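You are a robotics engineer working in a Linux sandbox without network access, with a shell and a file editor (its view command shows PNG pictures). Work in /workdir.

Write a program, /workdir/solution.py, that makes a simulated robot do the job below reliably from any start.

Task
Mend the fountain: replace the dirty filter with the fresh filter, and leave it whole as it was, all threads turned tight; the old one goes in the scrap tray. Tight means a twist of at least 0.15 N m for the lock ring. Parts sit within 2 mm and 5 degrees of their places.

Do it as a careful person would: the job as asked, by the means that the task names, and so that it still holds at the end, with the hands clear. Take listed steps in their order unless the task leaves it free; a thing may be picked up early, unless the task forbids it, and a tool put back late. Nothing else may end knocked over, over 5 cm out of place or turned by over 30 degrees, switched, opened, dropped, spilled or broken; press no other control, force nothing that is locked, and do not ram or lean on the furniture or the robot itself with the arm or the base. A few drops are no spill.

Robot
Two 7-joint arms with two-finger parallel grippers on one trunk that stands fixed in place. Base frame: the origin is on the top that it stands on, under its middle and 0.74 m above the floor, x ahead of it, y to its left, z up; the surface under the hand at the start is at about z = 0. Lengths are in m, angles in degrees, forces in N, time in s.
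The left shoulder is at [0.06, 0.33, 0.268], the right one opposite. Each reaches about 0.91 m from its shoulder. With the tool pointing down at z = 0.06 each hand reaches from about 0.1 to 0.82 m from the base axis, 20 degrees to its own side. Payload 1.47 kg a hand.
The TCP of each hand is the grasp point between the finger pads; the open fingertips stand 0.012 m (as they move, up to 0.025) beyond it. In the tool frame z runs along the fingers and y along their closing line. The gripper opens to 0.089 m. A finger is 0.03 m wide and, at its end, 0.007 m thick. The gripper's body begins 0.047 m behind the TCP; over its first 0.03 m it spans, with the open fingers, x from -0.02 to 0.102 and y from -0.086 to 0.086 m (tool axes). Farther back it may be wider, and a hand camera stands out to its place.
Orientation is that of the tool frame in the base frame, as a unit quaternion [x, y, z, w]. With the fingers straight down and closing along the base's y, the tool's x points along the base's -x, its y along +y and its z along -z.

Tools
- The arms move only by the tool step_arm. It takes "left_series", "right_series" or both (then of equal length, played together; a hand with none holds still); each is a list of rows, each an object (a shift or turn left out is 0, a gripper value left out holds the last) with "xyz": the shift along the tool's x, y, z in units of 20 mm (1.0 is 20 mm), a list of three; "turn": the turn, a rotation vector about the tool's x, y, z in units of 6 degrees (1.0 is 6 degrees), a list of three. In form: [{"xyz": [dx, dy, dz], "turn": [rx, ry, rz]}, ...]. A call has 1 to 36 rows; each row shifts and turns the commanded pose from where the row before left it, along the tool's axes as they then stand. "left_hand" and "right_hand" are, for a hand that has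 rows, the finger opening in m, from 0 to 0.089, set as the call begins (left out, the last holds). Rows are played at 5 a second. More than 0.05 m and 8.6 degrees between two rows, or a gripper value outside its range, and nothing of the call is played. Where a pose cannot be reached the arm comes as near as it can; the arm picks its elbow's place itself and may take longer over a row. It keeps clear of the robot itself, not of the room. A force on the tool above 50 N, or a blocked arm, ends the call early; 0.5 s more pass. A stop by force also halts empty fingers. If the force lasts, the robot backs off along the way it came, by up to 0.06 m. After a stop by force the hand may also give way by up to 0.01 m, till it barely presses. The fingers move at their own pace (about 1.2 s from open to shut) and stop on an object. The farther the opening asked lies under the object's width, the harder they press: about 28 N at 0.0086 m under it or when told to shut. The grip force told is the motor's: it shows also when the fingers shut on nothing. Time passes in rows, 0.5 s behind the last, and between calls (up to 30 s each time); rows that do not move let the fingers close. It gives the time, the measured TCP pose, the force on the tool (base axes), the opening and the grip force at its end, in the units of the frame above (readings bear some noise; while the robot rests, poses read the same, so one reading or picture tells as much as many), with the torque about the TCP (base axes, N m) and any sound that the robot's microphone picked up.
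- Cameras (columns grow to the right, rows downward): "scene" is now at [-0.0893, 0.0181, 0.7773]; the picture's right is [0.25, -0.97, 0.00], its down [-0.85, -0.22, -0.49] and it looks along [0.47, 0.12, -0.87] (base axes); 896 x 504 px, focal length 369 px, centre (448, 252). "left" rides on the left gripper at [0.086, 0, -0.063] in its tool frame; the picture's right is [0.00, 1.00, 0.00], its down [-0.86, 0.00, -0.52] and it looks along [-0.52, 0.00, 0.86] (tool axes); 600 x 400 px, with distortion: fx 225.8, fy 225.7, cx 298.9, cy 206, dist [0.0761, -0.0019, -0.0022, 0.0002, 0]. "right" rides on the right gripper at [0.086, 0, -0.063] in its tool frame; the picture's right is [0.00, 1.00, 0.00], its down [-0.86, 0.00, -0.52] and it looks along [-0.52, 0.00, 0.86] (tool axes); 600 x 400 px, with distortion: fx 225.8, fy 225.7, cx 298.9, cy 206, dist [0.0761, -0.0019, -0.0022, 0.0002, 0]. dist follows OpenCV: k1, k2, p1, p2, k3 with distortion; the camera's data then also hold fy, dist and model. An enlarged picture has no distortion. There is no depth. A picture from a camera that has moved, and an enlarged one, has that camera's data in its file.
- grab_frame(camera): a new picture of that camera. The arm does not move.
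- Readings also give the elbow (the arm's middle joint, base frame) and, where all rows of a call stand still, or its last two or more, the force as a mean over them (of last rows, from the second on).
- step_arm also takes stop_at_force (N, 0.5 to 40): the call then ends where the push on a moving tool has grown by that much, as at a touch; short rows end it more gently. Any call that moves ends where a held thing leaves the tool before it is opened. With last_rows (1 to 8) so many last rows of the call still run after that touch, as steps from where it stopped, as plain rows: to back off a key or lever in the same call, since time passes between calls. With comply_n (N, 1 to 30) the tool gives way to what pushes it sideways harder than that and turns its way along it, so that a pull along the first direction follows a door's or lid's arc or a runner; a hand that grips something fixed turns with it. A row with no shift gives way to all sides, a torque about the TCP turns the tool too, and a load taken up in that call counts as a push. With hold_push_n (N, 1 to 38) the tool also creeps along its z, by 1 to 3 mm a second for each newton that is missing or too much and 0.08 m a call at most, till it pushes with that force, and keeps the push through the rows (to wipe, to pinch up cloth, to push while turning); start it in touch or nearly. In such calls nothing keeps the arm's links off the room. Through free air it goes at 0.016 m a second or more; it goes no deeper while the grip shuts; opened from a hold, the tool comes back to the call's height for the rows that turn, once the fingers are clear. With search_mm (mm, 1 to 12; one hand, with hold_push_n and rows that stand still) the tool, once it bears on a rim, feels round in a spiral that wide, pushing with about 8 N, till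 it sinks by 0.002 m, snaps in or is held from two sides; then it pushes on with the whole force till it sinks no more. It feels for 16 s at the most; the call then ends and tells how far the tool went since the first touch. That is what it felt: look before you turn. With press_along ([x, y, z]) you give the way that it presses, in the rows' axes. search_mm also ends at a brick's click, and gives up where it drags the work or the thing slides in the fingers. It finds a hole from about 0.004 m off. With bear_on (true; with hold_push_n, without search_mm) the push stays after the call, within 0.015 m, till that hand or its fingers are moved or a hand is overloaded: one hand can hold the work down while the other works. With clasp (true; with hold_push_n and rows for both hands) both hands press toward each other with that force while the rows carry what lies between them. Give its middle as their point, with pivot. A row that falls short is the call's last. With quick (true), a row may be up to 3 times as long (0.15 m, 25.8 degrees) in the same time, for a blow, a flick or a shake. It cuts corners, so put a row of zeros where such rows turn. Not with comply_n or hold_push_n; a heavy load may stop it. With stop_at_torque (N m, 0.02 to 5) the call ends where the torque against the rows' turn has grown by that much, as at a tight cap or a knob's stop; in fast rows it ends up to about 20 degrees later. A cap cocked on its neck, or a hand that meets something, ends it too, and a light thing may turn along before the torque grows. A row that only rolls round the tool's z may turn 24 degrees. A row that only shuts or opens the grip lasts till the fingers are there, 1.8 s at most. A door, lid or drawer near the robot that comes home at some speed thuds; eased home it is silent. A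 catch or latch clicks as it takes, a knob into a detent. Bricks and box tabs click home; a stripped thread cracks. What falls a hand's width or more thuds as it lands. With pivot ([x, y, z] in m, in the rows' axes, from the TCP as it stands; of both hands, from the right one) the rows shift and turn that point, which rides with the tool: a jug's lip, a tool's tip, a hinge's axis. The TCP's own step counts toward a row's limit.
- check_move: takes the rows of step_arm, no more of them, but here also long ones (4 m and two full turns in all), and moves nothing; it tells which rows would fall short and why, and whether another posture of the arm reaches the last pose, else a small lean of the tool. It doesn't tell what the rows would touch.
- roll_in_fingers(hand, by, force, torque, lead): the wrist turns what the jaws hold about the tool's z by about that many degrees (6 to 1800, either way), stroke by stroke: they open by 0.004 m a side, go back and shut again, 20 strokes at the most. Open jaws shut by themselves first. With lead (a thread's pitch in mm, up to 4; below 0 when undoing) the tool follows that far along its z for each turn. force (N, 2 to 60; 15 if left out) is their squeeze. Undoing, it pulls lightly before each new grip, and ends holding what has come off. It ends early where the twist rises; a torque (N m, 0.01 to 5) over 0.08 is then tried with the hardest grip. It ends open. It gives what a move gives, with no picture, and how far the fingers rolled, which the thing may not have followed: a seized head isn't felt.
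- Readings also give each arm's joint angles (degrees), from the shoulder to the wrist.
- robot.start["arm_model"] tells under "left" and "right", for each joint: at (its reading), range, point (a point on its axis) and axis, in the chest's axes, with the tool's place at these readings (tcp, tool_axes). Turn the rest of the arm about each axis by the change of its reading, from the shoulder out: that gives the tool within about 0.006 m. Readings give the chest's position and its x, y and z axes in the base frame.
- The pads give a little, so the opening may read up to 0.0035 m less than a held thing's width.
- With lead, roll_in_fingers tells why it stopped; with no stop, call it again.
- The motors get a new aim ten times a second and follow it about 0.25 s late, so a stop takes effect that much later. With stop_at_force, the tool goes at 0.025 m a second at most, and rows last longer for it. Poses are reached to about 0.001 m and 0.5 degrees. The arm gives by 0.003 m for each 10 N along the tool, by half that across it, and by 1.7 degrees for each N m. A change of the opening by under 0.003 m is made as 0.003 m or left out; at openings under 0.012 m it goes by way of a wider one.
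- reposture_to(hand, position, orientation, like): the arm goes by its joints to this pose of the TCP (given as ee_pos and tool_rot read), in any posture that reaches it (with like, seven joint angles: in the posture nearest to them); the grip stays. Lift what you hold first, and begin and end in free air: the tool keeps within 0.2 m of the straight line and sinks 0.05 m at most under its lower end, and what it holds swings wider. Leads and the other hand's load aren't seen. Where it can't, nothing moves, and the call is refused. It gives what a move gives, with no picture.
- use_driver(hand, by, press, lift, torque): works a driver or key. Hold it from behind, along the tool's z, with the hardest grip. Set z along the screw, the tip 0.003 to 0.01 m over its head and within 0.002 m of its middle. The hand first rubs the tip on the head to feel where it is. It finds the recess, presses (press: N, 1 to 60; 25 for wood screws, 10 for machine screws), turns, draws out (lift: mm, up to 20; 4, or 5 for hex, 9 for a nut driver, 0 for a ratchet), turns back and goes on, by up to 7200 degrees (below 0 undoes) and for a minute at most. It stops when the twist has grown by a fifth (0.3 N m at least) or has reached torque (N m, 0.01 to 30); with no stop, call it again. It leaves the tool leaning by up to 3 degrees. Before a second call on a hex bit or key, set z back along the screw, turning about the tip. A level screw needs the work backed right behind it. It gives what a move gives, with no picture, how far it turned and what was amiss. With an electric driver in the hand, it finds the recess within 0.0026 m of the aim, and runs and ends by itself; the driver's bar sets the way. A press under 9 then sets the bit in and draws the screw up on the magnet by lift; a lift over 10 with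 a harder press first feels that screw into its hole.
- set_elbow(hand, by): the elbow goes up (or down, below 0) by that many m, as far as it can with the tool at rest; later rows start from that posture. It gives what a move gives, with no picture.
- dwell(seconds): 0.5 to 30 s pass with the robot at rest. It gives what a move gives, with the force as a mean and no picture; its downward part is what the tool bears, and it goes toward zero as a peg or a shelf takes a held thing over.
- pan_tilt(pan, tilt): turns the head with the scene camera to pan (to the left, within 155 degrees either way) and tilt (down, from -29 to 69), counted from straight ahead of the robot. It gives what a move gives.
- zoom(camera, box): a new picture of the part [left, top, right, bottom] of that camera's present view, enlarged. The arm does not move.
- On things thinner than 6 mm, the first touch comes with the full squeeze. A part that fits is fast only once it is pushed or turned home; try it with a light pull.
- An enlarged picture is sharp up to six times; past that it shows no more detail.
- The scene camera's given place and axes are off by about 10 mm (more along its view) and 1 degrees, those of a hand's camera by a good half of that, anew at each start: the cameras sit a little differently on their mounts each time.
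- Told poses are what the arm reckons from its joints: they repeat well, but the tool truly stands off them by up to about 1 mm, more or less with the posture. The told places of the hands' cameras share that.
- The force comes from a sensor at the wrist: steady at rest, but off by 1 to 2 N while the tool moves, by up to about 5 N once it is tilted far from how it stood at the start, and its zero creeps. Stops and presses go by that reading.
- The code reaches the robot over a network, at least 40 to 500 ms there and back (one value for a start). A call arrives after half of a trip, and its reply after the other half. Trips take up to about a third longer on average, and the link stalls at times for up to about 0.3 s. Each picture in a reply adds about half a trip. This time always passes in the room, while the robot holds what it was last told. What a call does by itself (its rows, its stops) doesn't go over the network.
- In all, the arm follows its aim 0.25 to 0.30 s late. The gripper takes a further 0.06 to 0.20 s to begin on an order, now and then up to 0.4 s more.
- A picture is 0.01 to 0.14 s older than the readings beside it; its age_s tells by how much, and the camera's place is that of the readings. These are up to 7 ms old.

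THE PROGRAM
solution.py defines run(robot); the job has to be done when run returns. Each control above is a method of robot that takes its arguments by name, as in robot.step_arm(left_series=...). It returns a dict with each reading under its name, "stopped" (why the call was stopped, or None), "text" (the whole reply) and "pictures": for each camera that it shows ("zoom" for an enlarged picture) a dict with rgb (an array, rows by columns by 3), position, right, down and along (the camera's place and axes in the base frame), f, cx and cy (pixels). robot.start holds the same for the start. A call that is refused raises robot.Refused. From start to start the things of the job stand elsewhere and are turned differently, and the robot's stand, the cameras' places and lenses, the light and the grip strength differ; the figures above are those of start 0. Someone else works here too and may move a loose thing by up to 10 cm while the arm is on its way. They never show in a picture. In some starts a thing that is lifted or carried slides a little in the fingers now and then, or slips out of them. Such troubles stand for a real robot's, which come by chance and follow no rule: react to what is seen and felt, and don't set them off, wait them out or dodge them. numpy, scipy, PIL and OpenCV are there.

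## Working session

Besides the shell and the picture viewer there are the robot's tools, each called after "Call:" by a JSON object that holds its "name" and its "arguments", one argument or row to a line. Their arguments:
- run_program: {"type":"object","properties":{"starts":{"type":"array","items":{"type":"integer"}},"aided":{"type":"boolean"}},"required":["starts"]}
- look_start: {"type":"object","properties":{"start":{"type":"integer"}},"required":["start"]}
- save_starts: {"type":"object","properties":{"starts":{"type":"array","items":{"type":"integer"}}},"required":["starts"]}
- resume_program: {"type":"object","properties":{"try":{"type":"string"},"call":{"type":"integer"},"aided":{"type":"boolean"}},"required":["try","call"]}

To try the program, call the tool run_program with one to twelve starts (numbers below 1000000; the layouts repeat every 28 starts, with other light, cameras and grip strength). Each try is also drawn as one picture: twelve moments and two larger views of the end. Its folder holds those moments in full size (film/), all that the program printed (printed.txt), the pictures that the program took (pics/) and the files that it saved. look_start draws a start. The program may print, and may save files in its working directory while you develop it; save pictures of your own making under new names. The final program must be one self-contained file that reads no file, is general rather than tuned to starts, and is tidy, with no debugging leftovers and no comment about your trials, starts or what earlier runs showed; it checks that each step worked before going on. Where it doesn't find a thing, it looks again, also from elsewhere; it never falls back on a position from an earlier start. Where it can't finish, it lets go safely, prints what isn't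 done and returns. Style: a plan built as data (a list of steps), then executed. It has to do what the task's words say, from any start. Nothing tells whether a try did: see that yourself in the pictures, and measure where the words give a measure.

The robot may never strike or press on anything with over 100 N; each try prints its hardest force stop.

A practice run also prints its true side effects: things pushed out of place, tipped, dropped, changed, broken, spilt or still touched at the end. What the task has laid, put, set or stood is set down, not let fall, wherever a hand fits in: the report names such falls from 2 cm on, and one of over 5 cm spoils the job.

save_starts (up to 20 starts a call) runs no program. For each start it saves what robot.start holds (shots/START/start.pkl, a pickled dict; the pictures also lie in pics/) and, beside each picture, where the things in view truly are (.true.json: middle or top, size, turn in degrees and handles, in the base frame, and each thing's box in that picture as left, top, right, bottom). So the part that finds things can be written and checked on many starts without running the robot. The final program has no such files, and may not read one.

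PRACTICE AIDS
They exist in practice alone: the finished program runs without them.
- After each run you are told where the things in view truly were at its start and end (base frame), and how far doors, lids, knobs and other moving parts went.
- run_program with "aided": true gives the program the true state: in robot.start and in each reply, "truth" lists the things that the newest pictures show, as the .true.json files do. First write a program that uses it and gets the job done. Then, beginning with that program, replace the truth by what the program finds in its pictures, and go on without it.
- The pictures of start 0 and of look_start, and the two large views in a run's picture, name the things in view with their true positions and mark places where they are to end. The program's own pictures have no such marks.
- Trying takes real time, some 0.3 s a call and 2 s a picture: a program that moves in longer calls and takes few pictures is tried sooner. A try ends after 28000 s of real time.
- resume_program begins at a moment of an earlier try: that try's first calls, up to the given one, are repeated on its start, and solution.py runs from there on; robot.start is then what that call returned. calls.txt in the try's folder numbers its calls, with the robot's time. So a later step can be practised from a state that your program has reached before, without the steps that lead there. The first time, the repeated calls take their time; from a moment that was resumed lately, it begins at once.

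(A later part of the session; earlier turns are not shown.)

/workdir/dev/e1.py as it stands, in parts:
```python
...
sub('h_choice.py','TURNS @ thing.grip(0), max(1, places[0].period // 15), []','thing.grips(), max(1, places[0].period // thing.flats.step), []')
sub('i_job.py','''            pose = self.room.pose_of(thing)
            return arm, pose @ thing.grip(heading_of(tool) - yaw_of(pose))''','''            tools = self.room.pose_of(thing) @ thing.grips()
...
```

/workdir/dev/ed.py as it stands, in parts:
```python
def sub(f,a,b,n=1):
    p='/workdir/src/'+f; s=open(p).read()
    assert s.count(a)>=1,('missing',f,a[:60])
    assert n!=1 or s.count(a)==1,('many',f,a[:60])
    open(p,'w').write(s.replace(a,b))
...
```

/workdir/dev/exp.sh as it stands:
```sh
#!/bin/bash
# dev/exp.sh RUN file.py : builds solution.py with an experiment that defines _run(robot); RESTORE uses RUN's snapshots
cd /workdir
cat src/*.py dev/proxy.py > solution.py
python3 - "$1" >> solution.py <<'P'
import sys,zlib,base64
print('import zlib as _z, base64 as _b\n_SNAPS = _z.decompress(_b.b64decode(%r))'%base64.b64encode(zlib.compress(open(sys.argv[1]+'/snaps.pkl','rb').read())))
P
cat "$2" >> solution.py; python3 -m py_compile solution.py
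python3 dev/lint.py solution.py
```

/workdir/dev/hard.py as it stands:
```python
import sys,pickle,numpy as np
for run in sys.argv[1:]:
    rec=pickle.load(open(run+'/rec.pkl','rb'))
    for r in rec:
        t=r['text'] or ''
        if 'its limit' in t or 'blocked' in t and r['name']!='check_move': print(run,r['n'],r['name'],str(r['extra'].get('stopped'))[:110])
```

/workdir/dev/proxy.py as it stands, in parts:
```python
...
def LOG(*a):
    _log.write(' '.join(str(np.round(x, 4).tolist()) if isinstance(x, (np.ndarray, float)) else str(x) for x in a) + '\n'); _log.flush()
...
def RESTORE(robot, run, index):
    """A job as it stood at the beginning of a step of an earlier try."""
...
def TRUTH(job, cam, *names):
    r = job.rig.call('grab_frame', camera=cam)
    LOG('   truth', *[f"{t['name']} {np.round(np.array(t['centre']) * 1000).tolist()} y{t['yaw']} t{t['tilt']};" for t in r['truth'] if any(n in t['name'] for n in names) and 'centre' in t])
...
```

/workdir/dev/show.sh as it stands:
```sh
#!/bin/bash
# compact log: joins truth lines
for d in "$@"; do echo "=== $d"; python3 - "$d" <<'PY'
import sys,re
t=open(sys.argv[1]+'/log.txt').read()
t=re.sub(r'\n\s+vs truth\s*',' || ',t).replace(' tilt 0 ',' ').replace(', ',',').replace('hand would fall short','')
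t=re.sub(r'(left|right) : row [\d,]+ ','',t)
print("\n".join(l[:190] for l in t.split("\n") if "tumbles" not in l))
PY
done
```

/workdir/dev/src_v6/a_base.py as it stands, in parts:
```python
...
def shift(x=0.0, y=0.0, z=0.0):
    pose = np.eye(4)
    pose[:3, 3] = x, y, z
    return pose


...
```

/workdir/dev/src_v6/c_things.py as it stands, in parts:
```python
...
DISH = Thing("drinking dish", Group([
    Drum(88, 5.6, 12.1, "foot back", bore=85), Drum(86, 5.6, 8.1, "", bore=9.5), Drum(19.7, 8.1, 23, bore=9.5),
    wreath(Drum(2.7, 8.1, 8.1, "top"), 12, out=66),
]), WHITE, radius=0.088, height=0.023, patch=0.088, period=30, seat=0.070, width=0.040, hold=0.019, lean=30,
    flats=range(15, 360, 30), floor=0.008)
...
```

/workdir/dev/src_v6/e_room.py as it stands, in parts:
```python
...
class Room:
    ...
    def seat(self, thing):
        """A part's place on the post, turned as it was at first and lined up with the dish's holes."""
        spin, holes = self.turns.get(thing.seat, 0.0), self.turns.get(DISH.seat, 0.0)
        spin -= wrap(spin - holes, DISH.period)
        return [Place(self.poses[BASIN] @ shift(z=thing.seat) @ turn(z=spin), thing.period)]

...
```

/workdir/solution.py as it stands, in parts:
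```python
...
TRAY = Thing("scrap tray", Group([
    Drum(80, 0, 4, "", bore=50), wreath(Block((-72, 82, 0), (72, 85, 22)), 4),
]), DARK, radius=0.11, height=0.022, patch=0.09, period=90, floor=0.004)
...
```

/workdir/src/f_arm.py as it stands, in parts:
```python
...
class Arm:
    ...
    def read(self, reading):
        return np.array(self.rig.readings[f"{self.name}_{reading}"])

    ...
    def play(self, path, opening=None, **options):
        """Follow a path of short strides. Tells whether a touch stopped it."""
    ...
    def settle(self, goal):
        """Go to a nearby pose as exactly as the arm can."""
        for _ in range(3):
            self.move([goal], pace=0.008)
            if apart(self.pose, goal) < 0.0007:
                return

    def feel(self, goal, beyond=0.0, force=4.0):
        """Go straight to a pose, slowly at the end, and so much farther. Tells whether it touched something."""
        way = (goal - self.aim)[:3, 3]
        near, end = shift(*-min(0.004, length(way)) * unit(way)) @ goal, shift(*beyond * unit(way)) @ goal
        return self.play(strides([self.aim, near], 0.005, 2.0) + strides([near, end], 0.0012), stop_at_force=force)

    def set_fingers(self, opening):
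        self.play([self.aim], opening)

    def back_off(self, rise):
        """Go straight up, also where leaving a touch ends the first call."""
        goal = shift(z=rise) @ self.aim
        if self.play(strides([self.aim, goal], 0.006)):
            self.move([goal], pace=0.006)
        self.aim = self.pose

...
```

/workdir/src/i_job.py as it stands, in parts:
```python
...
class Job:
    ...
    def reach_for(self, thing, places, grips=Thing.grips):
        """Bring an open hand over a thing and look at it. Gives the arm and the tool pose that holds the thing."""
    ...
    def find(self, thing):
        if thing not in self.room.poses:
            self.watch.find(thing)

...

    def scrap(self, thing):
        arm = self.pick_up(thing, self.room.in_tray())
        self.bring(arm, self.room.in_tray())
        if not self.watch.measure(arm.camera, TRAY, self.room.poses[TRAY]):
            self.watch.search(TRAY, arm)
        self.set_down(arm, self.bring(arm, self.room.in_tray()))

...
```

Call:
{"name": "run_program", "arguments": {
  "starts": [98,82,138,101,104,106,107,108,109,111,112,113],
  "aided": true
}}

```text
start 98: the program ran to its end; ended at 1038 s after 426 calls; force stops 0; side effects: none; picture: runs/053_start98/film.png
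truly, at the start (base frame, m): fountain basin middle [0.198, 0.166, 0.072], turned -94.0 degrees; drinking dish middle [0.198, 0.166, 0.074], turned -94.0 degrees; fresh filter middle [0.28, -0.138, 0.004], turned -83.0 degrees; flower stem middle [0.198, 0.166, 0.114], turned -94.0 degrees; petal ring middle [0.198, 0.166, 0.136], turned -94.0 degrees; lock ring middle [0.198, 0.166, 0.093], turned -94.0 degrees; nozzle cap middle [0.198, 0.166, 0.153], turned -94.0 degrees; scrap top [0.242, 0.427, -0.003], turned -87.0 degrees; fountain leaflet middle [0.515, 0.226, 0.125], turned -80.0 degrees; scrap tray middle [0.242, 0.427, 0.004], turned -87.0 degrees; clay flowerpot middle [0.551, 0.545, 0.056], turned -87.0 degrees; clay flowerpot middle [0.303, 0.681, 0.045], turned -87.0 degrees
truly, at the end (base frame, m): fountain basin middle [0.198, 0.167, 0.072], turned -94.0 degrees; drinking dish middle [0.199, 0.166, 0.074], turned -64.0 degrees; fresh filter middle [0.199, 0.167, 0.056], turned -94.0 degrees; flower stem middle [0.198, 0.166, 0.114], turned -95.0 degrees; petal ring middle [0.198, 0.167, 0.136], turned -94.0 degrees; lock ring middle [0.198, 0.167, 0.092], turned -165.0 degrees; nozzle cap middle [0.198, 0.167, 0.153], turned -162.0 degrees; dirty filter middle [0.243, 0.428, 0.008], turned -13.0 degrees; scrap top [0.242, 0.427, -0.003], turned -87.0 degrees; clay flowerpot middle [0.303, 0.681, 0.045], turned -87.0 degrees; clay flowerpot middle [0.551, 0.545, 0.056], turned -87.0 degrees
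The fountain is whole again with the fresh filter, and the dirty one lies in the scrap tray.

start 82: the program ran to its end; ended at 1035 s after 473 calls; force stops 0; side effects: none; picture: runs/053_start82/film.png
truly, at the start (base frame, m): fountain basin middle [0.083, 0.174, 0.078], turned -98.0 degrees; drinking dish middle [0.083, 0.174, 0.079], turned -98.0 degrees; fresh filter middle [0.158, -0.093, 0.009], turned -88.0 degrees; flower stem middle [0.083, 0.174, 0.12], turned -98.0 degrees; petal ring middle [0.083, 0.174, 0.142], turned -98.0 degrees; nozzle cap middle [0.083, 0.174, 0.158], turned -98.0 degrees; scrap top [0.298, 0.384, 0.002], turned -91.0 degrees; clay flowerpot middle [0.376, 0.633, 0.05], turned -91.0 degrees; steel cat dish middle [0.342, -0.417, 0.019], turned -91.0 degrees; clay flowerpot middle [0.614, 0.479, 0.061], turned -91.0 degrees; scrap tray middle [0.298, 0.384, 0.009], turned -91.0 degrees; steel cat dish middle [0.604, -0.281, 0.019], turned -91.0 degrees
truly, at the end (base frame, m): fountain basin middle [0.083, 0.174, 0.078], turned -98.0 degrees; drinking dish middle [0.083, 0.174, 0.079], turned -98.0 degrees; flower stem middle [0.083, 0.174, 0.12], turned -98.0 degrees; petal ring middle [0.083, 0.174, 0.142], turned 140.0 degrees; lock ring middle [0.083, 0.174, 0.098], turned -118.0 degrees; nozzle cap middle [0.083, 0.174, 0.159], turned -71.0 degrees; dirty filter middle [0.299, 0.383, 0.013], turned -31.0 degrees; scrap top [0.298, 0.384, 0.002], turned -91.0 degrees
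tighten the lock ring: the left arm did not get through
The fountain is whole again with the fresh filter, and the dirty one lies in the scrap tray.

start 138: the program ran to its end; ended at 1228 s after 592 calls; force stops 0; side effects: none; picture: runs/053_start138/film.png
truly, at the start (base frame, m): fountain basin middle [0.083, 0.174, 0.072], turned -98.0 degrees; drinking dish middle [0.083, 0.174, 0.073], turned -98.0 degrees; fresh filter middle [0.158, -0.093, 0.003], turned -88.0 degrees; flower stem middle [0.083, 0.174, 0.114], turned -98.0 degrees; petal ring middle [0.083, 0.174, 0.136], turned -98.0 degrees; nozzle cap middle [0.083, 0.174, 0.152], turned -98.0 degrees; scrap top [0.298, 0.384, -0.004], turned -91.0 degrees; clay flowerpot middle [0.376, 0.633, 0.044], turned -91.0 degrees; steel cat dish middle [0.604, -0.281, 0.013], turned -91.0 degrees; scrap tray middle [0.298, 0.384, 0.003], turned -91.0 degrees; clay flowerpot middle [0.614, 0.479, 0.055], turned -91.0 degrees; steel cat dish middle [0.342, -0.417, 0.013], turned -91.0 degrees
truly, at the end (base frame, m): fountain basin middle [0.083, 0.174, 0.072], turned -98.0 degrees; drinking dish middle [0.082, 0.175, 0.073], turned -99.0 degrees; flower stem middle [0.083, 0.174, 0.114], turned -98.0 degrees; petal ring middle [0.084, 0.174, 0.136], turned -40.0 degrees; lock ring middle [0.083, 0.174, 0.092], turned -76.0 degrees; nozzle cap middle [0.083, 0.174, 0.152], turned -98.0 degrees; dirty filter middle [0.3, 0.385, 0.007], turned -31.0 degrees; scrap top [0.298, 0.384, -0.004], turned -91.0 degrees
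calibrate the cameras: the left arm finds no way to the side
put back the lock ring: the lock ring slipped out of the fingers
put back the lock ring: no way is free for the lock ring
put back the lock ring: no way is free for the lock ring
put back the petal ring: the petal ring is not turned as it was
The fountain is whole again with the fresh filter, and the dirty one lies in the scrap tray.

start 101: the program ran to its end; ended at 1146 s after 431 calls; force stops 0; side effects: none; picture: runs/053_start101/film.png
truly, at the start (base frame, m): fountain basin middle [0.192, 0.126, 0.079], turned -107.0 degrees; drinking dish middle [0.192, 0.126, 0.081], turned -107.0 degrees; fresh filter middle [0.229, -0.121, 0.011], turned -98.0 degrees; flower stem middle [0.192, 0.126, 0.121], turned -107.0 degrees; petal ring middle [0.192, 0.126, 0.143], turned -107.0 degrees; nozzle cap middle [0.192, 0.126, 0.16], turned -107.0 degrees; scrap top [0.274, 0.356, 0.004], turned -89.0 degrees; clay flowerpot middle [0.342, 0.607, 0.052], turned -89.0 degrees; fountain leaflet middle [0.552, 0.092, 0.132], turned -107.0 degrees; clay flowerpot middle [0.586, 0.464, 0.063], turned -89.0 degrees; scrap tray middle [0.274, 0.356, 0.011], turned -89.0 degrees
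truly, at the end (base frame, m): fountain basin middle [0.192, 0.126, 0.079], turned -107.0 degrees; drinking dish middle [0.192, 0.127, 0.081], turned -107.0 degrees; fresh filter middle [0.191, 0.126, 0.063], turned -167.0 degrees; flower stem middle [0.192, 0.126, 0.121], turned -106.0 degrees; petal ring middle [0.193, 0.127, 0.143], turned -106.0 degrees; lock ring middle [0.192, 0.126, 0.1], turned -56.0 degrees; nozzle cap middle [0.192, 0.126, 0.16], turned -120.0 degrees; dirty filter middle [0.282, 0.356, 0.015], turned -43.0 degrees; scrap top [0.274, 0.356, 0.004], turned -89.0 degrees; clay flowerpot middle [0.342, 0.607, 0.052], turned -89.0 degrees
The fountain is whole again with the fresh filter, and the dirty one lies in the scrap tray.

start 104: the program ran to its end; ended at 1124 s after 436 calls; force stops 0; side effects: none; picture: runs/053_start104/film.png
truly, at the start (base frame, m): fountain basin middle [0.246, 0.262, 0.072], turned -73.0 degrees; drinking dish middle [0.246, 0.262, 0.073], turned -73.0 degrees; fresh filter middle [0.235, -0.057, 0.003], turned -80.0 degrees; flower stem middle [0.246, 0.262, 0.114], turned -73.0 degrees; petal ring middle [0.246, 0.262, 0.136], turned -73.0 degrees; lock ring middle [0.246, 0.262, 0.092], turned -73.0 degrees; nozzle cap middle [0.246, 0.262, 0.152], turned -73.0 degrees; dirty filter middle [0.246, 0.262, 0.055], turned -73.0 degrees; clay flowerpot middle [0.495, 0.663, 0.055], turned -80.0 degrees; scrap tray middle [0.202, 0.508, 0.003], turned -80.0 degrees; fountain leaflet middle [0.486, 0.196, 0.124], turned -76.0 degrees; clay flowerpot middle [0.232, 0.768, 0.044], turned -80.0 degrees
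truly, at the end (base frame, m): fountain basin middle [0.247, 0.262, 0.072], turned -73.0 degrees; drinking dish middle [0.247, 0.261, 0.073], turned -73.0 degrees; fresh filter middle [0.246, 0.261, 0.055], turned -73.0 degrees; flower stem middle [0.246, 0.262, 0.114], turned -73.0 degrees; petal ring middle [0.247, 0.262, 0.136], turned -72.0 degrees; lock ring middle [0.247, 0.262, 0.092], turned -61.0 degrees; nozzle cap middle [0.247, 0.262, 0.152], turned -85.0 degrees; dirty filter middle [0.204, 0.509, 0.007], turned 40.0 degrees; scrap top [0.202, 0.508, -0.004], turned -80.0 degrees; clay flowerpot middle [0.495, 0.663, 0.055], turned -80.0 degrees
The fountain is whole again with the fresh filter, and the dirty one lies in the scrap tray.

start 106: the program ran to its end; ended at 1069 s after 451 calls; force stops 0; side effects: none; picture: runs/053_start106/film.png
truly, at the start (base frame, m): fountain basin middle [0.204, 0.071, 0.072], turned -129.0 degrees; drinking dish middle [0.204, 0.071, 0.073], turned -129.0 degrees; fresh filter middle [0.197, -0.266, 0.003], turned -87.0 degrees; flower stem middle [0.204, 0.071, 0.114], turned -129.0 degrees; petal ring middle [0.204, 0.071, 0.136], turned -129.0 degrees; nozzle cap middle [0.204, 0.071, 0.152], turned -129.0 degrees; scrap top [0.269, 0.339, -0.004], turned -91.0 degrees; fountain leaflet middle [0.564, 0.077, 0.124], turned -103.0 degrees; scrap tray middle [0.269, 0.339, 0.003], turned -91.0 degrees; clay flowerpot middle [0.587, 0.432, 0.055], turned -91.0 degrees; clay flowerpot middle [0.35, 0.587, 0.045], turned -91.0 degrees
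truly, at the end (base frame, m): fountain basin middle [0.204, 0.071, 0.072], turned -129.0 degrees; drinking dish middle [0.204, 0.072, 0.073], turned -99.0 degrees; flower stem middle [0.203, 0.071, 0.114], turned -128.0 degrees; petal ring middle [0.204, 0.072, 0.136], turned -129.0 degrees; lock ring middle [0.204, 0.071, 0.092], turned -73.0 degrees; nozzle cap middle [0.204, 0.071, 0.152], turned -127.0 degrees; dirty filter middle [0.27, 0.337, 0.007], turned 149.0 degrees; scrap top [0.269, 0.339, -0.004], turned -91.0 degrees; clay flowerpot middle [0.35, 0.587, 0.045], turned -91.0 degrees
put back the flower stem: the fingers missed the flower stem
put back the petal ring: the petal ring slipped out of the fingers
The fountain is whole again with the fresh filter, and the dirty one lies in the scrap tray.

start 107: the program ran to its end; ended at 1221 s after 502 calls; force stops 0; side effects: none; picture: runs/053_start107/film.png
truly, at the start (base frame, m): fountain basin middle [0.265, 0.293, 0.08], turned -56.0 degrees; drinking dish middle [0.265, 0.293, 0.082], turned -56.0 degrees; fresh filter middle [0.328, 0.091, 0.011], turned -76.0 degrees; flower stem middle [0.265, 0.293, 0.122], turned -56.0 degrees; petal ring middle [0.265, 0.293, 0.144], turned -56.0 degrees; lock ring middle [0.265, 0.293, 0.1], turned -56.0 degrees; nozzle cap middle [0.265, 0.293, 0.16], turned -56.0 degrees; fountain leaflet middle [0.548, 0.258, 0.133], turned -93.0 degrees; scrap tray middle [0.215, 0.551, 0.011], turned -85.0 degrees; clay flowerpot middle [0.521, 0.676, 0.063], turned -85.0 degrees; steel cat dish middle [0.583, -0.081, 0.021], turned -85.0 degrees
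truly, at the end (base frame, m): fountain basin middle [0.265, 0.293, 0.08], turned -56.0 degrees; drinking dish middle [0.265, 0.292, 0.082], turned 64.0 degrees; flower stem middle [0.265, 0.292, 0.122], turned -56.0 degrees; petal ring middle [0.266, 0.292, 0.144], turned -54.0 degrees; lock ring middle [0.265, 0.293, 0.1], turned -127.0 degrees; nozzle cap middle [0.265, 0.293, 0.16], turned -49.0 degrees; dirty filter middle [0.217, 0.551, 0.015], turned 35.0 degrees; clay flowerpot middle [0.27, 0.806, 0.053], turned -85.0 degrees; clay flowerpot middle [0.521, 0.676, 0.063], turned -85.0 degrees; scrap tray middle [0.215, 0.551, 0.011], turned -85.0 degrees
put back the drinking dish: the drinking dish slipped out of the fingers
put back the drinking dish: the fingers missed the drinking dish
put back the drinking dish: the drinking dish slipped out of the fingers
The fountain is whole again with the fresh filter, and the dirty one lies in the scrap tray.

start 108: the program ran to its end; ended at 996 s after 432 calls; force stops 1, the hardest at 50 N; side effects: none; picture: runs/053_start108/film.png
truly, at the start (base frame, m): fountain basin middle [0.225, 0.23, 0.079], turned -124.0 degrees; drinking dish middle [0.225, 0.23, 0.081], turned -124.0 degrees; fresh filter middle [0.145, -0.06, 0.011], turned -106.0 degrees; flower stem middle [0.225, 0.23, 0.121], turned -124.0 degrees; petal ring middle [0.225, 0.23, 0.143], turned -124.0 degrees; nozzle cap middle [0.225, 0.23, 0.16], turned -124.0 degrees; scrap top [0.368, 0.447, 0.004], turned -105.0 degrees; steel cat dish middle [0.216, -0.34, 0.021], turned -105.0 degrees; scrap tray middle [0.368, 0.447, 0.011], turned -105.0 degrees; steel cat dish middle [0.503, -0.272, 0.021],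 turned -105.0 degrees; clay flowerpot middle [0.504, 0.669, 0.052], turned -105.0 degrees
truly, at the end (base frame, m): fountain basin middle [0.226, 0.234, 0.079], turned -125.0 degrees; drinking dish middle [0.227, 0.234, 0.081], turned -4.0 degrees; flower stem middle [0.226, 0.234, 0.121], turned -124.0 degrees; petal ring middle [0.226, 0.234, 0.143], turned -123.0 degrees; lock ring middle [0.226, 0.234, 0.1], turned 122.0 degrees; nozzle cap middle [0.226, 0.234, 0.16], turned -94.0 degrees; dirty filter middle [0.369, 0.448, 0.015], turned -91.0 degrees; scrap top [0.368, 0.447, 0.004], turned -105.0 degrees; clay flowerpot middle [0.504, 0.669, 0.052], turned -105.0 degrees
put back the flower stem: the fingers missed the flower stem
The fountain is whole again with the fresh filter, and the dirty one lies in the scrap tray.

start 109: the program ran to its end; ended at 1047 s after 439 calls; force stops 0; side effects: none; picture: runs/053_start109/film.png
truly, at the start (base frame, m): fountain basin middle [0.204, 0.084, 0.075], turned -79.0 degrees; drinking dish middle [0.204, 0.084, 0.076], turned -79.0 degrees; fresh filter middle [0.256, -0.194, 0.006], turned -99.0 degrees; flower stem middle [0.204, 0.084, 0.117], turned -79.0 degrees; petal ring middle [0.204, 0.084, 0.139], turned -79.0 degrees; nozzle cap middle [0.204, 0.084, 0.155], turned -79.0 degrees; scrap top [0.333, 0.355, -0.001], turned -94.0 degrees; fountain leaflet middle [0.591, 0.065, 0.127], turned -92.0 degrees; scrap tray middle [0.333, 0.355, 0.006], turned -94.0 degrees; clay flowerpot middle [0.424, 0.6, 0.048], turned -94.0 degrees
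truly, at the end (base frame, m): fountain basin middle [0.204, 0.084, 0.075], turned -79.0 degrees; drinking dish middle [0.203, 0.085, 0.076], turned -49.0 degrees; fresh filter middle [0.205, 0.086, 0.058], turned -136.0 degrees; flower stem middle [0.205, 0.084, 0.117], turned -79.0 degrees; petal ring middle [0.205, 0.085, 0.139], turned -80.0 degrees; lock ring middle [0.204, 0.084, 0.095], turned -148.0 degrees; nozzle cap middle [0.204, 0.084, 0.155], turned -80.0 degrees; dirty filter middle [0.334, 0.355, 0.01], turned -4.0 degrees; scrap top [0.333, 0.355, -0.001], turned -94.0 degrees; clay flowerpot middle [0.424, 0.6, 0.048], turned -94.0 degrees
put back the drinking dish: the fingers missed the drinking dish
The fountain is whole again with the fresh filter, and the dirty one lies in the scrap tray.

start 111: the program ran to its end; ended at 1005 s after 412 calls; force stops 0; side effects: none; picture: runs/053_start111/film.png
truly, at the start (base frame, m): fountain basin middle [0.286, -0.205, 0.072], turned -119.0 degrees; drinking dish middle [0.286, -0.205, 0.074], turned -119.0 degrees; fresh filter middle [0.329, -0.372, 0.003], turned -76.0 degrees; flower stem middle [0.286, -0.205, 0.114], turned -119.0 degrees; petal ring middle [0.286, -0.205, 0.136], turned -119.0 degrees; lock ring middle [0.286, -0.205, 0.092], turned -119.0 degrees; nozzle cap middle [0.286, -0.205, 0.153], turned -119.0 degrees; dirty filter middle [0.286, -0.205, 0.055], turned -119.0 degrees; scrap top [0.219, 0.196, -0.004], turned -84.0 degrees; fountain leaflet middle [0.531, -0.029, 0.125], turned -87.0 degrees; steel cat dish middle [0.358, -0.594, 0.014], turned -84.0 degrees
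truly, at the end (base frame, m): fountain basin middle [0.286, -0.205, 0.072], turned -119.0 degrees; drinking dish middle [0.286, -0.204, 0.074], turned -119.0 degrees; fresh filter middle [0.286, -0.205, 0.055], turned 61.0 degrees; flower stem middle [0.286, -0.204, 0.114], turned 61.0 degrees; petal ring middle [0.286, -0.204, 0.136], turned -121.0 degrees; lock ring middle [0.286, -0.205, 0.092], turned -67.0 degrees; nozzle cap middle [0.286, -0.205, 0.153], turned -119.0 degrees; dirty filter middle [0.219, 0.196, 0.007], turned 156.0 degrees; scrap top [0.219, 0.196, -0.004], turned -84.0 degrees; steel cat dish middle [0.358, -0.594, 0.014], turned -84.0 degrees
The fountain is whole again with the fresh filter, and the dirty one lies in the scrap tray.

start 112: the program ran to its end; ended at 1096 s after 414 calls; force stops 0; side effects: none; picture: runs/053_start112/film.png
truly, at the start (base frame, m): fountain basin middle [0.281, 0.115, 0.073], turned -101.0 degrees; drinking dish middle [0.281, 0.115, 0.075], turned -101.0 degrees; fresh filter middle [0.338, -0.236, 0.004], turned -87.0 degrees; flower stem middle [0.281, 0.115, 0.115], turned -101.0 degrees; petal ring middle [0.281, 0.115, 0.137], turned -101.0 degrees; lock ring middle [0.281, 0.115, 0.093], turned -101.0 degrees; nozzle cap middle [0.281, 0.115, 0.154], turned -101.0 degrees; scrap top [0.316, 0.332, -0.003], turned -97.0 degrees; fountain leaflet middle [0.567, -0.002, 0.126], turned -92.0 degrees; scrap tray middle [0.316, 0.332, 0.004], turned -97.0 degrees; clay flowerpot middle [0.641, 0.391, 0.057], turned -97.0 degrees; clay flowerpot middle [0.422, 0.571, 0.046], turned -97.0 degrees; steel cat dish middle [0.543, -0.363, 0.015], turned -97.0 degrees
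truly, at the end (base frame, m): fountain basin middle [0.281, 0.115, 0.073], turned -102.0 degrees; drinking dish middle [0.281, 0.115, 0.075], turned -71.0 degrees; fresh filter middle [0.281, 0.116, 0.056], turned 18.0 degrees; flower stem middle [0.281, 0.116, 0.115], turned -103.0 degrees; petal ring middle [0.28, 0.115, 0.137], turned -101.0 degrees; lock ring middle [0.281, 0.115, 0.093], turned -117.0 degrees; nozzle cap middle [0.281, 0.115, 0.154], turned -71.0 degrees; dirty filter middle [0.316, 0.332, 0.008], turned -23.0 degrees; scrap top [0.316, 0.332, -0.003], turned -97.0 degrees; clay flowerpot middle [0.422, 0.571, 0.046], turned -97.0 degrees
The fountain is whole again with the fresh filter, and the dirty one lies in the scrap tray.

start 113: the program ran to its end; ended at 1082 s after 468 calls; force stops 0; side effects: none; picture: runs/053_start113/film.png
truly, at the start (base frame, m): fountain basin middle [0.232, 0.12, 0.08], turned -136.0 degrees; drinking dish middle [0.232, 0.12, 0.082], turned -136.0 degrees; fresh filter middle [0.212, -0.153, 0.011], turned -88.0 degrees; flower stem middle [0.232, 0.12, 0.122], turned -136.0 degrees; petal ring middle [0.232, 0.12, 0.144], turned -136.0 degrees; lock ring middle [0.232, 0.12, 0.1], turned -136.0 degrees; nozzle cap middle [0.232, 0.12, 0.16], turned -136.0 degrees; scrap top [0.215, 0.41, 0.004], turned -87.0 degrees; fountain leaflet middle [0.541, 0.138, 0.133], turned -93.0 degrees; clay flowerpot middle [0.524, 0.527, 0.063], turned -87.0 degrees; steel cat dish middle [0.565, -0.232, 0.021], turned -87.0 degrees; scrap tray middle [0.215, 0.41, 0.011], turned -87.0 degrees
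truly, at the end (base frame, m): fountain basin middle [0.232, 0.12, 0.08], turned -136.0 degrees; drinking dish middle [0.233, 0.12, 0.082], turned -136.0 degrees; flower stem middle [0.232, 0.12, 0.122], turned 45.0 degrees; petal ring middle [0.233, 0.12, 0.144], turned -136.0 degrees; lock ring middle [0.232, 0.12, 0.1], turned 86.0 degrees; nozzle cap middle [0.232, 0.12, 0.16], turned 179.0 degrees; dirty filter middle [0.216, 0.411, 0.015], turned -42.0 degrees; clay flowerpot middle [0.276, 0.664, 0.053], turned -87.0 degrees; clay flowerpot middle [0.524, 0.527, 0.063], turned -87.0 degrees
put in the fresh filter: the fresh filter slipped out of the fingers
put back the petal ring: the fingers missed the petal ring
The fountain is whole again with the fresh filter, and the dirty one lies in the scrap tray.
```

```bash
cd /workdir && cp -r src dev/src_v7 && python3 dev/hard.py runs/053_start*; dev/show.sh runs/053_start138 | grep -v "^  sight" | sed -n '1,/find the scrap/p;/13 put back the lock/,/17 put back/p' | cut -c1-175 | awk '!s[$0]++' | head -120
```

```text
runs/053_start108 220 step_arm stopped in row 1 (left hand): the force on the tool passed its limit at 50 N (the readings are from after the 
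=== runs/053_start138
[0] t=0.0 0 survey the table
[50] t=78.5 1 calibrate the cameras
  check left [0.0774,0.1603,0.2535] -160 6 (row 5: joint 1,7 at its end (1 is at the shoulder); short by 0.002 m and 10.0 degrees; another posture of the arm reaches the last 
  check left [0.0774,0.1603,0.2535] -160 20 (row 17: the arm would meet the robot's body; short by 0.058 m and 10.0 degrees; another posture of the arm reaches the last pose)
  check left [0.0774,0.1603,0.2535] -140 7 (row 6: joint 1,7 at its end (1 is at the shoulder); short by 0.001 m and 30.0 degrees; another posture of the arm reaches the last 
  check left [0.0774,0.1603,0.2535] -140 20 (row 15: the arm would meet the robot's body; short by 0.04 m and 5.0 degrees; another posture of the arm reaches the last pose)
  check left [-0.2935,0.7513,0.398] -50 13 (row 4: the arm would meet the robot's body; short by 0.078 m and 12.0 degrees; another posture of the arm reaches the last pose)
  check left [-0.2935,0.7513,0.398] -50 13 (row 4: the arm would meet the robot's body; short by 0.009 m and 2.0 degrees; another posture of the arm reaches the last pose)
  check left [-0.2935,0.7513,0.398] -50 13 (row 4: the arm would meet the robot's body; short by 0.039 m and 8.0 degrees; another posture of the arm reaches the last pose)
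TROUBLE [89] the left arm finds no way to the side 
  check left [0.1287,0.1368,0.2298] 140 4 (row 3: joint 1,2 at its end (1 is at the shoulder); short by 0.021 m and 15.0 degrees; another posture of the arm reaches the last p
  check left [0.139,0.1546,0.2298] 160 4 (row 3: joint 1,2 at its end (1 is at the shoulder); short by 0.033 m and 31.0 degrees; another posture of the arm reaches the last po
  check left [0.1425,0.1748,0.2298] 180 4 (row 2: joint 1,2 at its end (1 is at the shoulder); short by 0.007 m and 7.0 degrees; another posture of the arm reaches the last po
  check left [0.139,0.195,0.2298] -160 5 (row 2: joint 1,2 at its end (1 is at the shoulder); short by 0.004 m and 5.0 degrees; another posture of the arm reaches the last pos
  check left [0.0242,0.1748,0.2298] 0 18 (row 16: the arm would meet the robot's body; short by 0.018 m and 3.0 degrees; another posture of the arm reaches the last pose)
  calibrated [[-4.65,-3.06,11.57,0.2,-0.38,0.18],[-0.25,7.73,3.43,0.2,0.12,-0.2],[3.68,0.7,-2.54,0.2,0.89,0.13]] table -0.0077 || [-0.1,0.6,0.5] 0 [146]
[146] t=220.1 2 find the scrap tray
[357] t=752.8 13 put back the lock ring
  holds lock ring [('l',3.8,120)] 130
  measure lock ring 0.74 0 || [0.8,0.6,0.4]  [360]
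  seized 0.0326 [-0.3,0.3,-0.4] [0.1,-0.1,0.4]
  STOPPED [366] stopped in row 4 (left hand): the held thing left the tool; the commanded pose is now the measured one
TROUBLE [366] the lock ring slipped out of the fingers pop
  search lock ring scene 0.99
  measure lock ring 0.78 0 || [2.5,0.7,0.4]  [375]
  holds lock ring [('r',3.5,-150)] 127
  measure lock ring 0.74 0 || [0.0,0.5,0.5]  [379]
  seized 0.0337 [0.3,1.0,1.1] [-0.2,-0.1,0.6]
  load right lock ring 0.69 0.63 [-0.2,-0.3,-0.2] [-0.1,-0.0,-0.0] || [0.2,0.2,1.3]  [386]
  set down True [0.2,0.2,-0.1] [0.21,0.01,-0.0077]
  measure lock ring 0.7 0 || [0.2,0.6,0.6]  [391]
  holds lock ring [('r',2.3,180)] 129
  measure lock ring 0.72 0 || [0.2,0.5,0.6]  [394]
  seized 0.0333 [0.5,-0.3,0.3] [-0.4,-0.1,0.4]
  check right [0.0831,0.1744,0.1138] 157 5 (row 3: the arm would meet the other arm; short by 0.03 m and 3.0 degrees; no clear posture reaches the last pose from here; it does
  check right [0.0834,0.1748,0.1138] -158 5 (row 3: the arm would meet the other arm; short by 0.033 m and 3.0 degrees; no clear posture reaches the last pose from here; it do
  check right [0.0823,0.1753,0.1138] -8 7 (row 5: the arm would meet the other arm; short by 0.022 m and 17.0 degrees; no clear posture reaches the last pose from here; it doe
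  check right [0.0821,0.1748,0.1138] 37 8 (row 6: the arm would meet the other arm; short by 0.018 m and 17.0 degrees; no clear posture reaches the last pose from here; it doe
  check right [0.0828,0.1742,0.1138] 127 5 (row 3: the arm would meet the other arm; short by 0.014 m and 3.0 degrees; no clear posture reaches the last pose from here; it doe
  check right [0.0822,0.1745,0.1138] 67 9 (row 7: the arm would meet the other arm; short by 0.014 m and 15.0 degrees; no clear posture reaches the last pose from here; it doe
TROUBLE [406] no way is free for the lock ring pop
  check right [0.0831,0.1744,0.1138] 157 5 (row 3: the arm would meet the other arm; short by 0.029 m and 3.0 degrees; no clear posture reaches the last pose from here; it doe
  check right [0.0834,0.1748,0.1138] -158 5 (row 3: the arm would meet the other arm; short by 0.032 m and 3.0 degrees; no clear posture reaches the last pose from here; it do
  check right [0.0823,0.1753,0.1138] -8 7 (row 5: the arm would meet the other arm; short by 0.021 m and 16.0 degrees; no clear posture reaches the last pose from here; it doe
  check right [0.0821,0.1748,0.1138] 37 8 (row 6: the arm would meet the other arm; short by 0.017 m and 16.0 degrees; no clear posture reaches the last pose from here; it doe
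  check right [0.0828,0.1742,0.1138] 127 5 (row 3: the arm would meet the other arm; short by 0.013 m and 3.0 degrees; no clear posture reaches the last pose from here; it doe
  check right [0.0822,0.1745,0.1138] 67 9 (row 7: the arm would meet the other arm; short by 0.013 m and 13.0 degrees; no clear posture reaches the last pose from here; it doe
TROUBLE [415] no way is free for the lock ring pop
  load right lock ring 0.64 0.62 [0.0,0.4,-0.1] [0.2,-0.2,-0.0] || [-0.8,0.1,-0.1]  [422]
  set down True [0.2,0.5,-0.3] [0.21,0.01,-0.0077]
  measure lock ring 0.71 0 || [-0.6,0.7,0.4]  [427]
  holds lock ring [('l',4.9,-180)] 129
  measure lock ring 0.72 0 || [-0.0,0.3,0.6]  [436]
  seized 0.0333 [0.8,0.1,0.1] [0.4,-0.4,1.2]
  load left lock ring 0.66 0.66 [0.1,-0.2,0.1] [-0.1,-0.1,0.0] || [-0.3,0.5,0.1]  [444]
  fountain 0.8 || [-0.6,1.0,0.4] 30 [444] || [-0.3,0.7,0.4] 0 [444]
  lowered False 2.0 [1.3,-0.3,0.3]
  fountain 0.82 || [-0.8,1.0,0.4] 0 [449] || [-0.4,0.4,0.4] 0 [449]
  on post lock ring 0.61 True [0.1,0.0,5.9] 0.3 || [-0.3,0.4,0.3]  [449]
[449] t=912.0 14 tighten the lock ring
  holds lock ring [('l',5.7,95)] 36
  fountain 0.84 || [-0.8,1.0,0.2] 30 [452] || [-0.4,0.4,0.2] 0 [452]
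  on post lock ring 0.64 True [0.1,0.0,6.0] 0.3 || [-0.3,0.4,0.1]  [452]
  seized 0.0333 [0.3,-0.5,0.5] [2.5,0.2,0.8]
  rolled 9 the twist at the wrist rose to the torque asked for 1.0 [0.3,0.1,-4.1] 0.0493
  fountain 0.78 || [-0.2,1.5,0.5] 30 [499] || [0.1,1.4,0.5] 0 [499]
  on post lock ring 0.7 True [0.1,-0.3,-1.1] 0.6 || [0.3,1.1,-0.6]  [499]
[499] t=1078.2 15 put back the flower stem
  holds flower stem [('l',3.0,120)] 36
  measure flower stem 0.81 0 || [-0.0,0.0,0.6] 0 [504]
  seized 0.0207 [0.4,0.1,-0.7] [0.1,0.2,0.5]
  load left flower stem 0.71 0.62 [-0.5,-0.4,-0.5] [-0.1,0.3,-0.6] || [-0.1,0.2,-0.7] 1 tilt 1 [512]
  fountain 0.89 || [-0.6,1.2,0.3] 0 [512] || [-0.2,0.4,0.3] 0 [512]
  lowered False 2.1 [0.4,-0.2,0.5]
  fountain 0.86 || [-0.7,1.3,0.1] 0 [517] || [-0.3,0.7,0.1] 0 [517]
  on post flower stem 0.87 True [-0.0,-0.2,-0.1] 0.3 || [-0.2,0.6,-0.0] 1 [517]
[517] t=1109.9 16 put back the petal ring
  holds petal ring [('l',1.9,120)] 120
  measure petal ring 0.0 0 || [77.3,11.6,0.3] 9 [520]
  search petal ring left 0.89
  measure petal ring 0.83 0 || [0.3,-0.3,0.2] 0 [522]
  holds petal ring [('l',1.4,126)] 132
  measure petal ring 0.89 0 || [0.3,0.3,0.2] 0 [525]
  seized 0.0258 [-0.1,-0.2,0.6] [0.1,-0.2,0.4]
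  load left petal ring 0.71 0.69 [-0.1,-0.3,0.1] [-0.1,0.1,-0.1] || [0.5,0.3,1.0] 0 [534]
  fountain 0.84 || [-0.4,1.1,0.3] 0 [534] || [0.1,0.6,0.3] 0 [534]
  lowered False 2.5 [0.2,0.1,0.2]
  fountain 0.56 || [-0.9,1.1,-0.1] -5 [539] || [-0.5,0.6,-0.1] 0 [539]
  on post petal ring 0.74 True [-0.0,-0.2,-0.1] 0.5 || [-0.4,0.4,-0.2] 1 [539]
TROUBLE [539] the petal ring is not turned as it was pop
  holds petal ring [('l',2.5,108)] 36
  fountain 0.79 || [-0.8,1.0,0.1] 0 [546] || [-0.5,0.5,0.1] 0 [546]
  on post petal ring 0.75 True [-0.0,-0.1,-0.2] 0.7 || [-0.5,0.2,-0.1] 1 [546]
  seized 0.0252 [-0.0,0.5,-0.0] [-0.1,-0.2,0.5]
  load left petal ring 0.71 0.71 [0.4,-0.1,0.4] [0.0,-0.0,0.1] || [-0.3,0.2,0.7] 0 [555]
  fountain 0.78 || [-0.7,0.7,0.3] 0 [555] || [-0.1,0.3,0.3] 0 [555]
  lowered False 1.6 [0.0,-0.1,0.6]
  fountain 0.73 || [-0.8,1.0,0.1] -1 [560] || [-0.2,0.6,0.1] 0 [560]
  on post petal ring 0.74 True [0.3,-0.1,-0.1] 0.7 || [-0.8,0.6,-0.1] 1 [560]
[560] t=1170.4 17 put back the nozzle cap
```

```bash
cd /workdir && python3 dev/rec.py runs/053_start108 214 224 basin "drinking" | cut -c1-220; grep "^\[" runs/053_start108/log.txt | sed -n 9,12p; cat > dev/x.py <<'E'
def _run(robot):
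    job = RESTORE(robot, None, 9); arm = job.arms[0]; tool = arm.aim; rng = np.random.default_rng(1)
    for k in range(90):
        mode = k % 2
        goal = shift(*rng.normal(0, 0.0004, 2), 0) @ tool
        arm.play([goal])
        s0 = arm.play([arm.aim] + [shift(z=0.002) @ arm.aim] * mode, 0.0); w = arm.opening; f = arm.read('contact_force'); t0 = job.rig.readings['stopped']
        s1 = arm.feel(shift(z=0.008) @ tool, force=11.0); t1 = job.rig.readings['stopped']
        if s0 or s1 or abs(arm.opening - 0.0385) > 0.0005 or k < 4: LOG(k, mode, w, arm.opening, f, str(t0)[:90], str(t1)[:90])
        arm.feel(shift(z=0.002) @ tool, force=4.0)
        arm.set_fingers(0.05)
        if s0 or s1 or k % 15 == 14:
            arm.back_off(0.11); arm.set_fingers(0.062); TRUTH(job, 'left', 'basin', 'drinking')
            arm, tool = job.reach_for(DISH, job.room.seat(DISH)); arm.settle(shift(z=0.1) @ tool); arm.feel(tool, force=5.0)
E
dev/exp.sh runs/053_start108 dev/x.py
```

```text
214 step_ l series=1 hand=0.062 p 228.4,228.6,223.4 z -0.47,0.16,-0.87 yaw 161.1 F -0.2,0.0,-0.2 T 0.00,-0.01,-0.01 w62.0  
215 zoom l basin 225.0,230.0,79.0 y-124.0 t0 dish 225.0,230.0,81.0 y-124.0 t0
216 step_ l series=3 p 248.4,222.2,223.2 z -0.47,0.16,-0.87 yaw 161.1 F -0.3,0.0,-0.1 T 0.00,-0.04,-0.01 w62.0  
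217 step_ l series=1 p 248.2,222.2,223.3 z -0.47,0.16,-0.87 yaw 161.1 F -0.4,-0.1,-0.2 T 0.01,-0.04,-0.02 w62.0  
218 step_ l series=1 p 247.2,221.9,223.2 z -0.47,0.16,-0.87 yaw 161.1 F -0.4,0.0,-0.2 T -0.01,-0.04,-0.01 w62.0  
219 step_ l series=27 force=5.0 p 228.5,228.1,108.7 z -0.47,0.16,-0.87 yaw 161.0 F -0.3,0.0,0.0 T -0.01,-0.04,-0.01 w62.0  
220 step_ l series=1 hand=0.0 p 227.8,229.0,108.7 z -0.48,0.16,-0.86 yaw 161.2 F -0.8,0.3,0.4 T 0.19,0.02,0.04 w40.0 in row 1 : the force on the tool passed i 
221 step_ l series=27 force=11.0 p 228.2,229.6,222.6 z -0.47,0.16,-0.87 yaw 161.1 F -0.4,0.1,-1.1 T -0.02,-0.05,-0.01 w40.0  
223 step_ l series=13 p 341.4,462.0,247.2 z -0.22,-0.46,-0.86 yaw -115.8 F -0.3,0.0,-1.2 T -0.02,-0.03,0.01 w39.6  
224 step_ l series=14 p 239.4,671.5,142.6 z 0.25,-0.44,-0.86 yaw -60.1 F -0.4,0.4,-0.7 T -0.05,-0.03,0.01 w39.6  
[151] t=284.2 8 unscrew the lock ring
[211] t=475.1 9 take off the drinking dish
[230] t=517.3 10 put the dirty filter in the scrap tray
[249] t=557.6 11 put in the fresh filter
NO MEMBER other width 674
```

Call:
{"name": "resume_program", "arguments": {
  "try": "053_start108",
  "call": 219,
  "aided": true
}}

```text
start 108: the program ran to its end; ended at 1244 s after 499 calls; force stops 0; side effects: none; picture: runs/054_start108/film.png
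truly, at the start (base frame, m): fountain basin middle [0.225, 0.23, 0.079], turned -124.0 degrees; drinking dish middle [0.225, 0.23, 0.081], turned -124.0 degrees; fresh filter middle [0.145, -0.06, 0.011], turned -106.0 degrees; flower stem middle [0.225, 0.23, 0.121], turned -124.0 degrees; petal ring middle [0.225, 0.23, 0.143], turned -124.0 degrees; nozzle cap middle [0.225, 0.23, 0.16], turned -124.0 degrees; scrap top [0.368, 0.447, 0.004], turned -105.0 degrees; steel cat dish middle [0.216, -0.34, 0.021], turned -105.0 degrees; scrap tray middle [0.368, 0.447, 0.011], turned -105.0 degrees; steel cat dish middle [0.503, -0.272, 0.021], turned -105.0 degrees; clay flowerpot middle [0.504, 0.669, 0.052], turned -105.0 degrees
truly, at the end (base frame, m): fountain basin middle [0.225, 0.23, 0.079], turned -126.0 degrees; drinking dish middle [0.225, 0.23, 0.081], turned -96.0 degrees; fresh filter middle [0.145, -0.06, 0.011], turned -106.0 degrees; flower stem middle [0.33, 0.1, 0.015], turned 165.0 degrees; petal ring middle [0.392, 0.25, 0.007], turned -44.0 degrees; lock ring middle [0.27, -0.051, 0.007], turned 76.0 degrees; nozzle cap middle [0.27, 0.04, 0.008], turned -119.0 degrees; scrap top [0.368, 0.447, 0.004], turned -105.0 degrees; scrap tray middle [0.368, 0.447, 0.011], turned -105.0 degrees; fountain leaflet middle [0.537, 0.096, 0.132], turned -114.0 degrees
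```

```bash
cd /workdir && grep -v "vs truth\|fountain 0\|holds\|on post" runs/054_start108/log.txt | cut -c1-200 | head -50
```

```text
0 0 0.0387 0.0387 [-0.3, 0.2, 0.2] None None
1 1 0.04 0.04 [-0.1, -0.1, -1.1] None None
2 0 0.04 0.04 [-0.4, 0.1, 0.3] None None
3 1 0.04 0.04 [-0.3, 0.0, -1.2] None None
4 0 0.04 0.04 [-0.3, 0.2, -0.1] None None
5 1 0.04 0.04 [-0.1, -0.3, -1.2] None None
6 0 0.04 0.04 [-0.4, 0.3, -0.1] None None
7 1 0.04 0.04 [-0.3, 0.0, -1.4] None None
8 0 0.04 0.04 [-0.3, 0.2, 0.0] None None
9 1 0.04 0.04 [-0.2, 0.1, -1.0] None None
10 0 0.04 0.04 [-0.3, -0.1, -0.2] None None
11 1 0.04 0.04 [-0.1, 0.0, -1.3] None None
12 0 0.04 0.04 [-0.5, -0.2, 0.0] None None
13 1 0.04 0.04 [-0.1, 0.0, -1.3] None None
14 0 0.04 0.04 [-0.3, 0.1, -0.1] None None
   truth fountain basin [225.0, 230.0, 79.0] y-126.0 t0; drinking dish [226.0, 230.0, 81.0] y-106.0 t0;
   truth fountain basin [225.0, 230.0, 79.0] y-126.0 t0; drinking dish [225.0, 231.0, 81.0] y-105.0 t0;
42 0 0.0392 0.0392 [0.3, -0.3, 0.0] None None
44 0 0.0396 0.0396 [0.4, -0.2, 0.6] None None
   truth fountain basin [225.0, 231.0, 79.0] y-125.0 t0; drinking dish [225.0, 230.0, 81.0] y-99.0 t0;
52 0 0.0396 0.0396 [0.5, -1.2, 2.4] None None
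53 1 0.0396 0.0396 [3.8, 0.6, -2.5] None None
54 0 0.0396 0.0396 [0.0, -0.4, 0.0] None None
55 1 0.0392 0.0392 [3.2, 0.0, -1.9] None None
56 0 0.0392 0.0392 [-0.2, -0.5, 0.1] None None
57 1 0.0392 0.0392 [0.4, -0.2, -1.3] None None
58 0 0.0392 0.0392 [3.3, -0.6, -0.2] None None
59 1 0.0392 0.0392 [0.0, -0.6, -1.4] None None
   truth fountain basin [225.0, 231.0, 79.0] y-125.0 t0; drinking dish [225.0, 231.0, 81.0] y-102.0 t0;
   truth fountain basin [225.0, 231.0, 79.0] y-125.0 t0; drinking dish [225.0, 231.0, 81.0] y-102.0 t0;
82 0 0.0396 0.0396 [-1.3, 0.4, 1.6] None None
83 1 0.0396 0.0396 [-0.1, -0.3, -1.4] None None
84 0 0.0396 0.0396 [0.0, 0.0, -0.1] None None
85 1 0.0396 0.0396 [-0.1, -0.3, -1.4] None None
86 0 0.0396 0.0396 [0.1, -0.2, 0.0] None None
87 1 0.0396 0.0396 [0.1, -0.4, -1.3] None None
88 0 0.0396 0.0396 [-0.1, -0.5, 0.2] None None
89 1 0.0396 0.0396 [0.0, -0.5, -1.2] None None
   truth fountain basin [225.0, 230.0, 79.0] y-126.0 t0; drinking dish [225.0, 230.0, 81.0] y-96.0 t0;
real 768 cpu 5 {'step_arm': [481, 755.0], 'grab_frame': [6, 4.7], 'check_move': [6, 1.1], 'zoom': [6, 3.3]}
```

```bash
cd /workdir && python3 - <<'E'
import sys; sys.path.insert(0,'dev')
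from ed import *
sub('i_job.py','''    def scrap(self, thing):
''','''    def scrap(self, thing):
        self.find(TRAY)
''')
E
./build.sh final; cat src/b_shapes.py; grep -n "LOG\|CMP\|PROXY\|DEV\|truth" solution.py; python3 -m pyflakes solution.py 2>&1 | head
```

```text
NO MEMBER other width 674
unused globals []
unused members []
long lines []
1644 solution.py


# ---------------------------------------------------------------- shapes
# A shape has edges (points with their directions), faces (points on its upper side),
# and tells which points it hides from an eye.

def line(start, end, step=0.0015):
    count = max(2, int(length(end - start) / step))
    return start + np.outer((np.arange(count) + 0.5) / count, end - start), np.tile(unit(end - start), (count, 1))


def circle(radius, z):
    angles = np.linspace(0, 360, int(500 * radius ** 0.55), endpoint=False)
    return around(radius, angles, z), around(1, angles + 90)


def through_slab(start, way, low, high):
    way = np.where(np.abs(way) < 1e-9, 1e-9, way)
    first, second = (low - start) / way, (high - start) / way
    return np.minimum(first, second), np.maximum(first, second)


def through_circle(start, way, radius):
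    square = (way[:, :2] ** 2).sum(1) + 1e-12
    middle = -(start[:, :2] * way[:, :2]).sum(1) / square
    half = np.sqrt((middle ** 2 - ((start[:, :2] ** 2).sum(1) - radius ** 2) / square).clip(0))
    return middle - half, middle + half


class Drum:
    """An upright cylinder or tube in mm. Shown names its visible edges; "back" is the top's outline."""

    def __init__(self, radius, foot, top, shown="foot top side bore", bore=0.0):
        self.radius, self.foot, self.top, self.bore = np.array([radius, foot, top, bore]) / 1000
        self.has_sides = "side" in shown
        circles = {"foot": (self.radius, self.foot), "top": (self.radius, self.top),
                   "back": (self.radius, self.top), "bore": (self.bore, self.top), "exit": (self.bore, self.foot)}
        self.circles = {name: circle(*circles[name]) for name in shown.split() if name in circles}
        self.faces = circle((self.radius + self.bore) / 2 * (top > foot), self.top)[0][::3]

    def edges(self, eye):
        for name, (points, ways) in self.circles.items():
            kept = (np.cross(ways, eye - points)[:, 2] * (eye[2] - self.top) > 0) | (name != "back")
            yield points[kept], ways[kept]
        if self.has_sides and length(eye[:2]) > 1.2 * self.radius:
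            spread = np.degrees(np.arccos(self.radius / length(eye[:2])))
            for angle in bearing(eye) + np.array([spread, -spread]):
                yield line(*around(self.radius, angle, np.array([self.foot, self.top])))

    def hides(self, points, eye, skin=0.0003):
        if self.top == self.foot:
            return np.zeros(len(points), bool)
        way = eye - points
        walls = through_circle(points, way, self.radius - skin)
        ends = through_slab(points[:, 2], way[:, 2], self.foot + skin, self.top - skin)
        enter, leave = np.maximum(walls[0], ends[0]).clip(0), np.minimum(walls[1], ends[1])
        hole = through_circle(points, way, self.bore + skin if self.bore else 0.0)
        return (enter < leave) & ~((hole[0] <= enter) & (leave <= hole[1]))


class Block:
    """A box between two corners in mm, which shows the top edges along its x."""

    def __init__(self, first, second):
        self.first, self.second = np.array([first, second]) / 1000
        self.faces = np.zeros((0, 3))

    def edges(self, eye):
        (left, near, _), (right, far, top) = self.first, self.second
        return [line(np.array([left, y, top]), np.array([right, y, top]), step=0.004) for y in (near, far)]

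    def hides(self, points, eye):
        enter, leave = through_slab(points, unit(eye - points), self.first, self.second)
        return enter.max(1).clip(0.001) < leave.min(1)


class Group:
    """Shapes that stand together in a frame."""

    def __init__(self, shapes, frame=np.eye(4)):
        self.shapes, self.frame, self.unframe = shapes, frame, inverse(frame)
        self.faces = carry(frame, np.concatenate([shape.faces for shape in shapes]))

    def edges(self, eye):
        eye = carry(self.unframe, eye)
        for shape in self.shapes:
            for points, ways in shape.edges(eye):
                yield carry(self.frame, points), ways @ self.frame[:3, :3].T

    def hides(self, points, eye):
        points, eye = carry(self.unframe, points), carry(self.unframe, eye)
        return np.any([shape.hides(points, eye) for shape in self.shapes], 0)


def wreath(shape, count, out=0.0, squeeze=1.0):
    """Copies of a shape round the axis, so many mm out, narrowed by the squeeze."""
    frame = shift(x=out / 1000) @ np.diag([1, squeeze, 1, 1])
    return Group([Group([shape], turn(z=360 * index / count) @ frame) for index in range(count)])


def fingers(opening):
    """The fingers in the tool frame."""
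    inner = 500 * opening
    tip = np.sqrt(55 ** 2 - (inner - 9) ** 2) - 30.5
    return wreath(Group([Block((-16, inner - 1, -60), (16, inner + thickness, tip - back))
                         for thickness, back in ((8, -1), (18, 14), (45, 40))]), 2)
python3.13: No module named pyflakes
```

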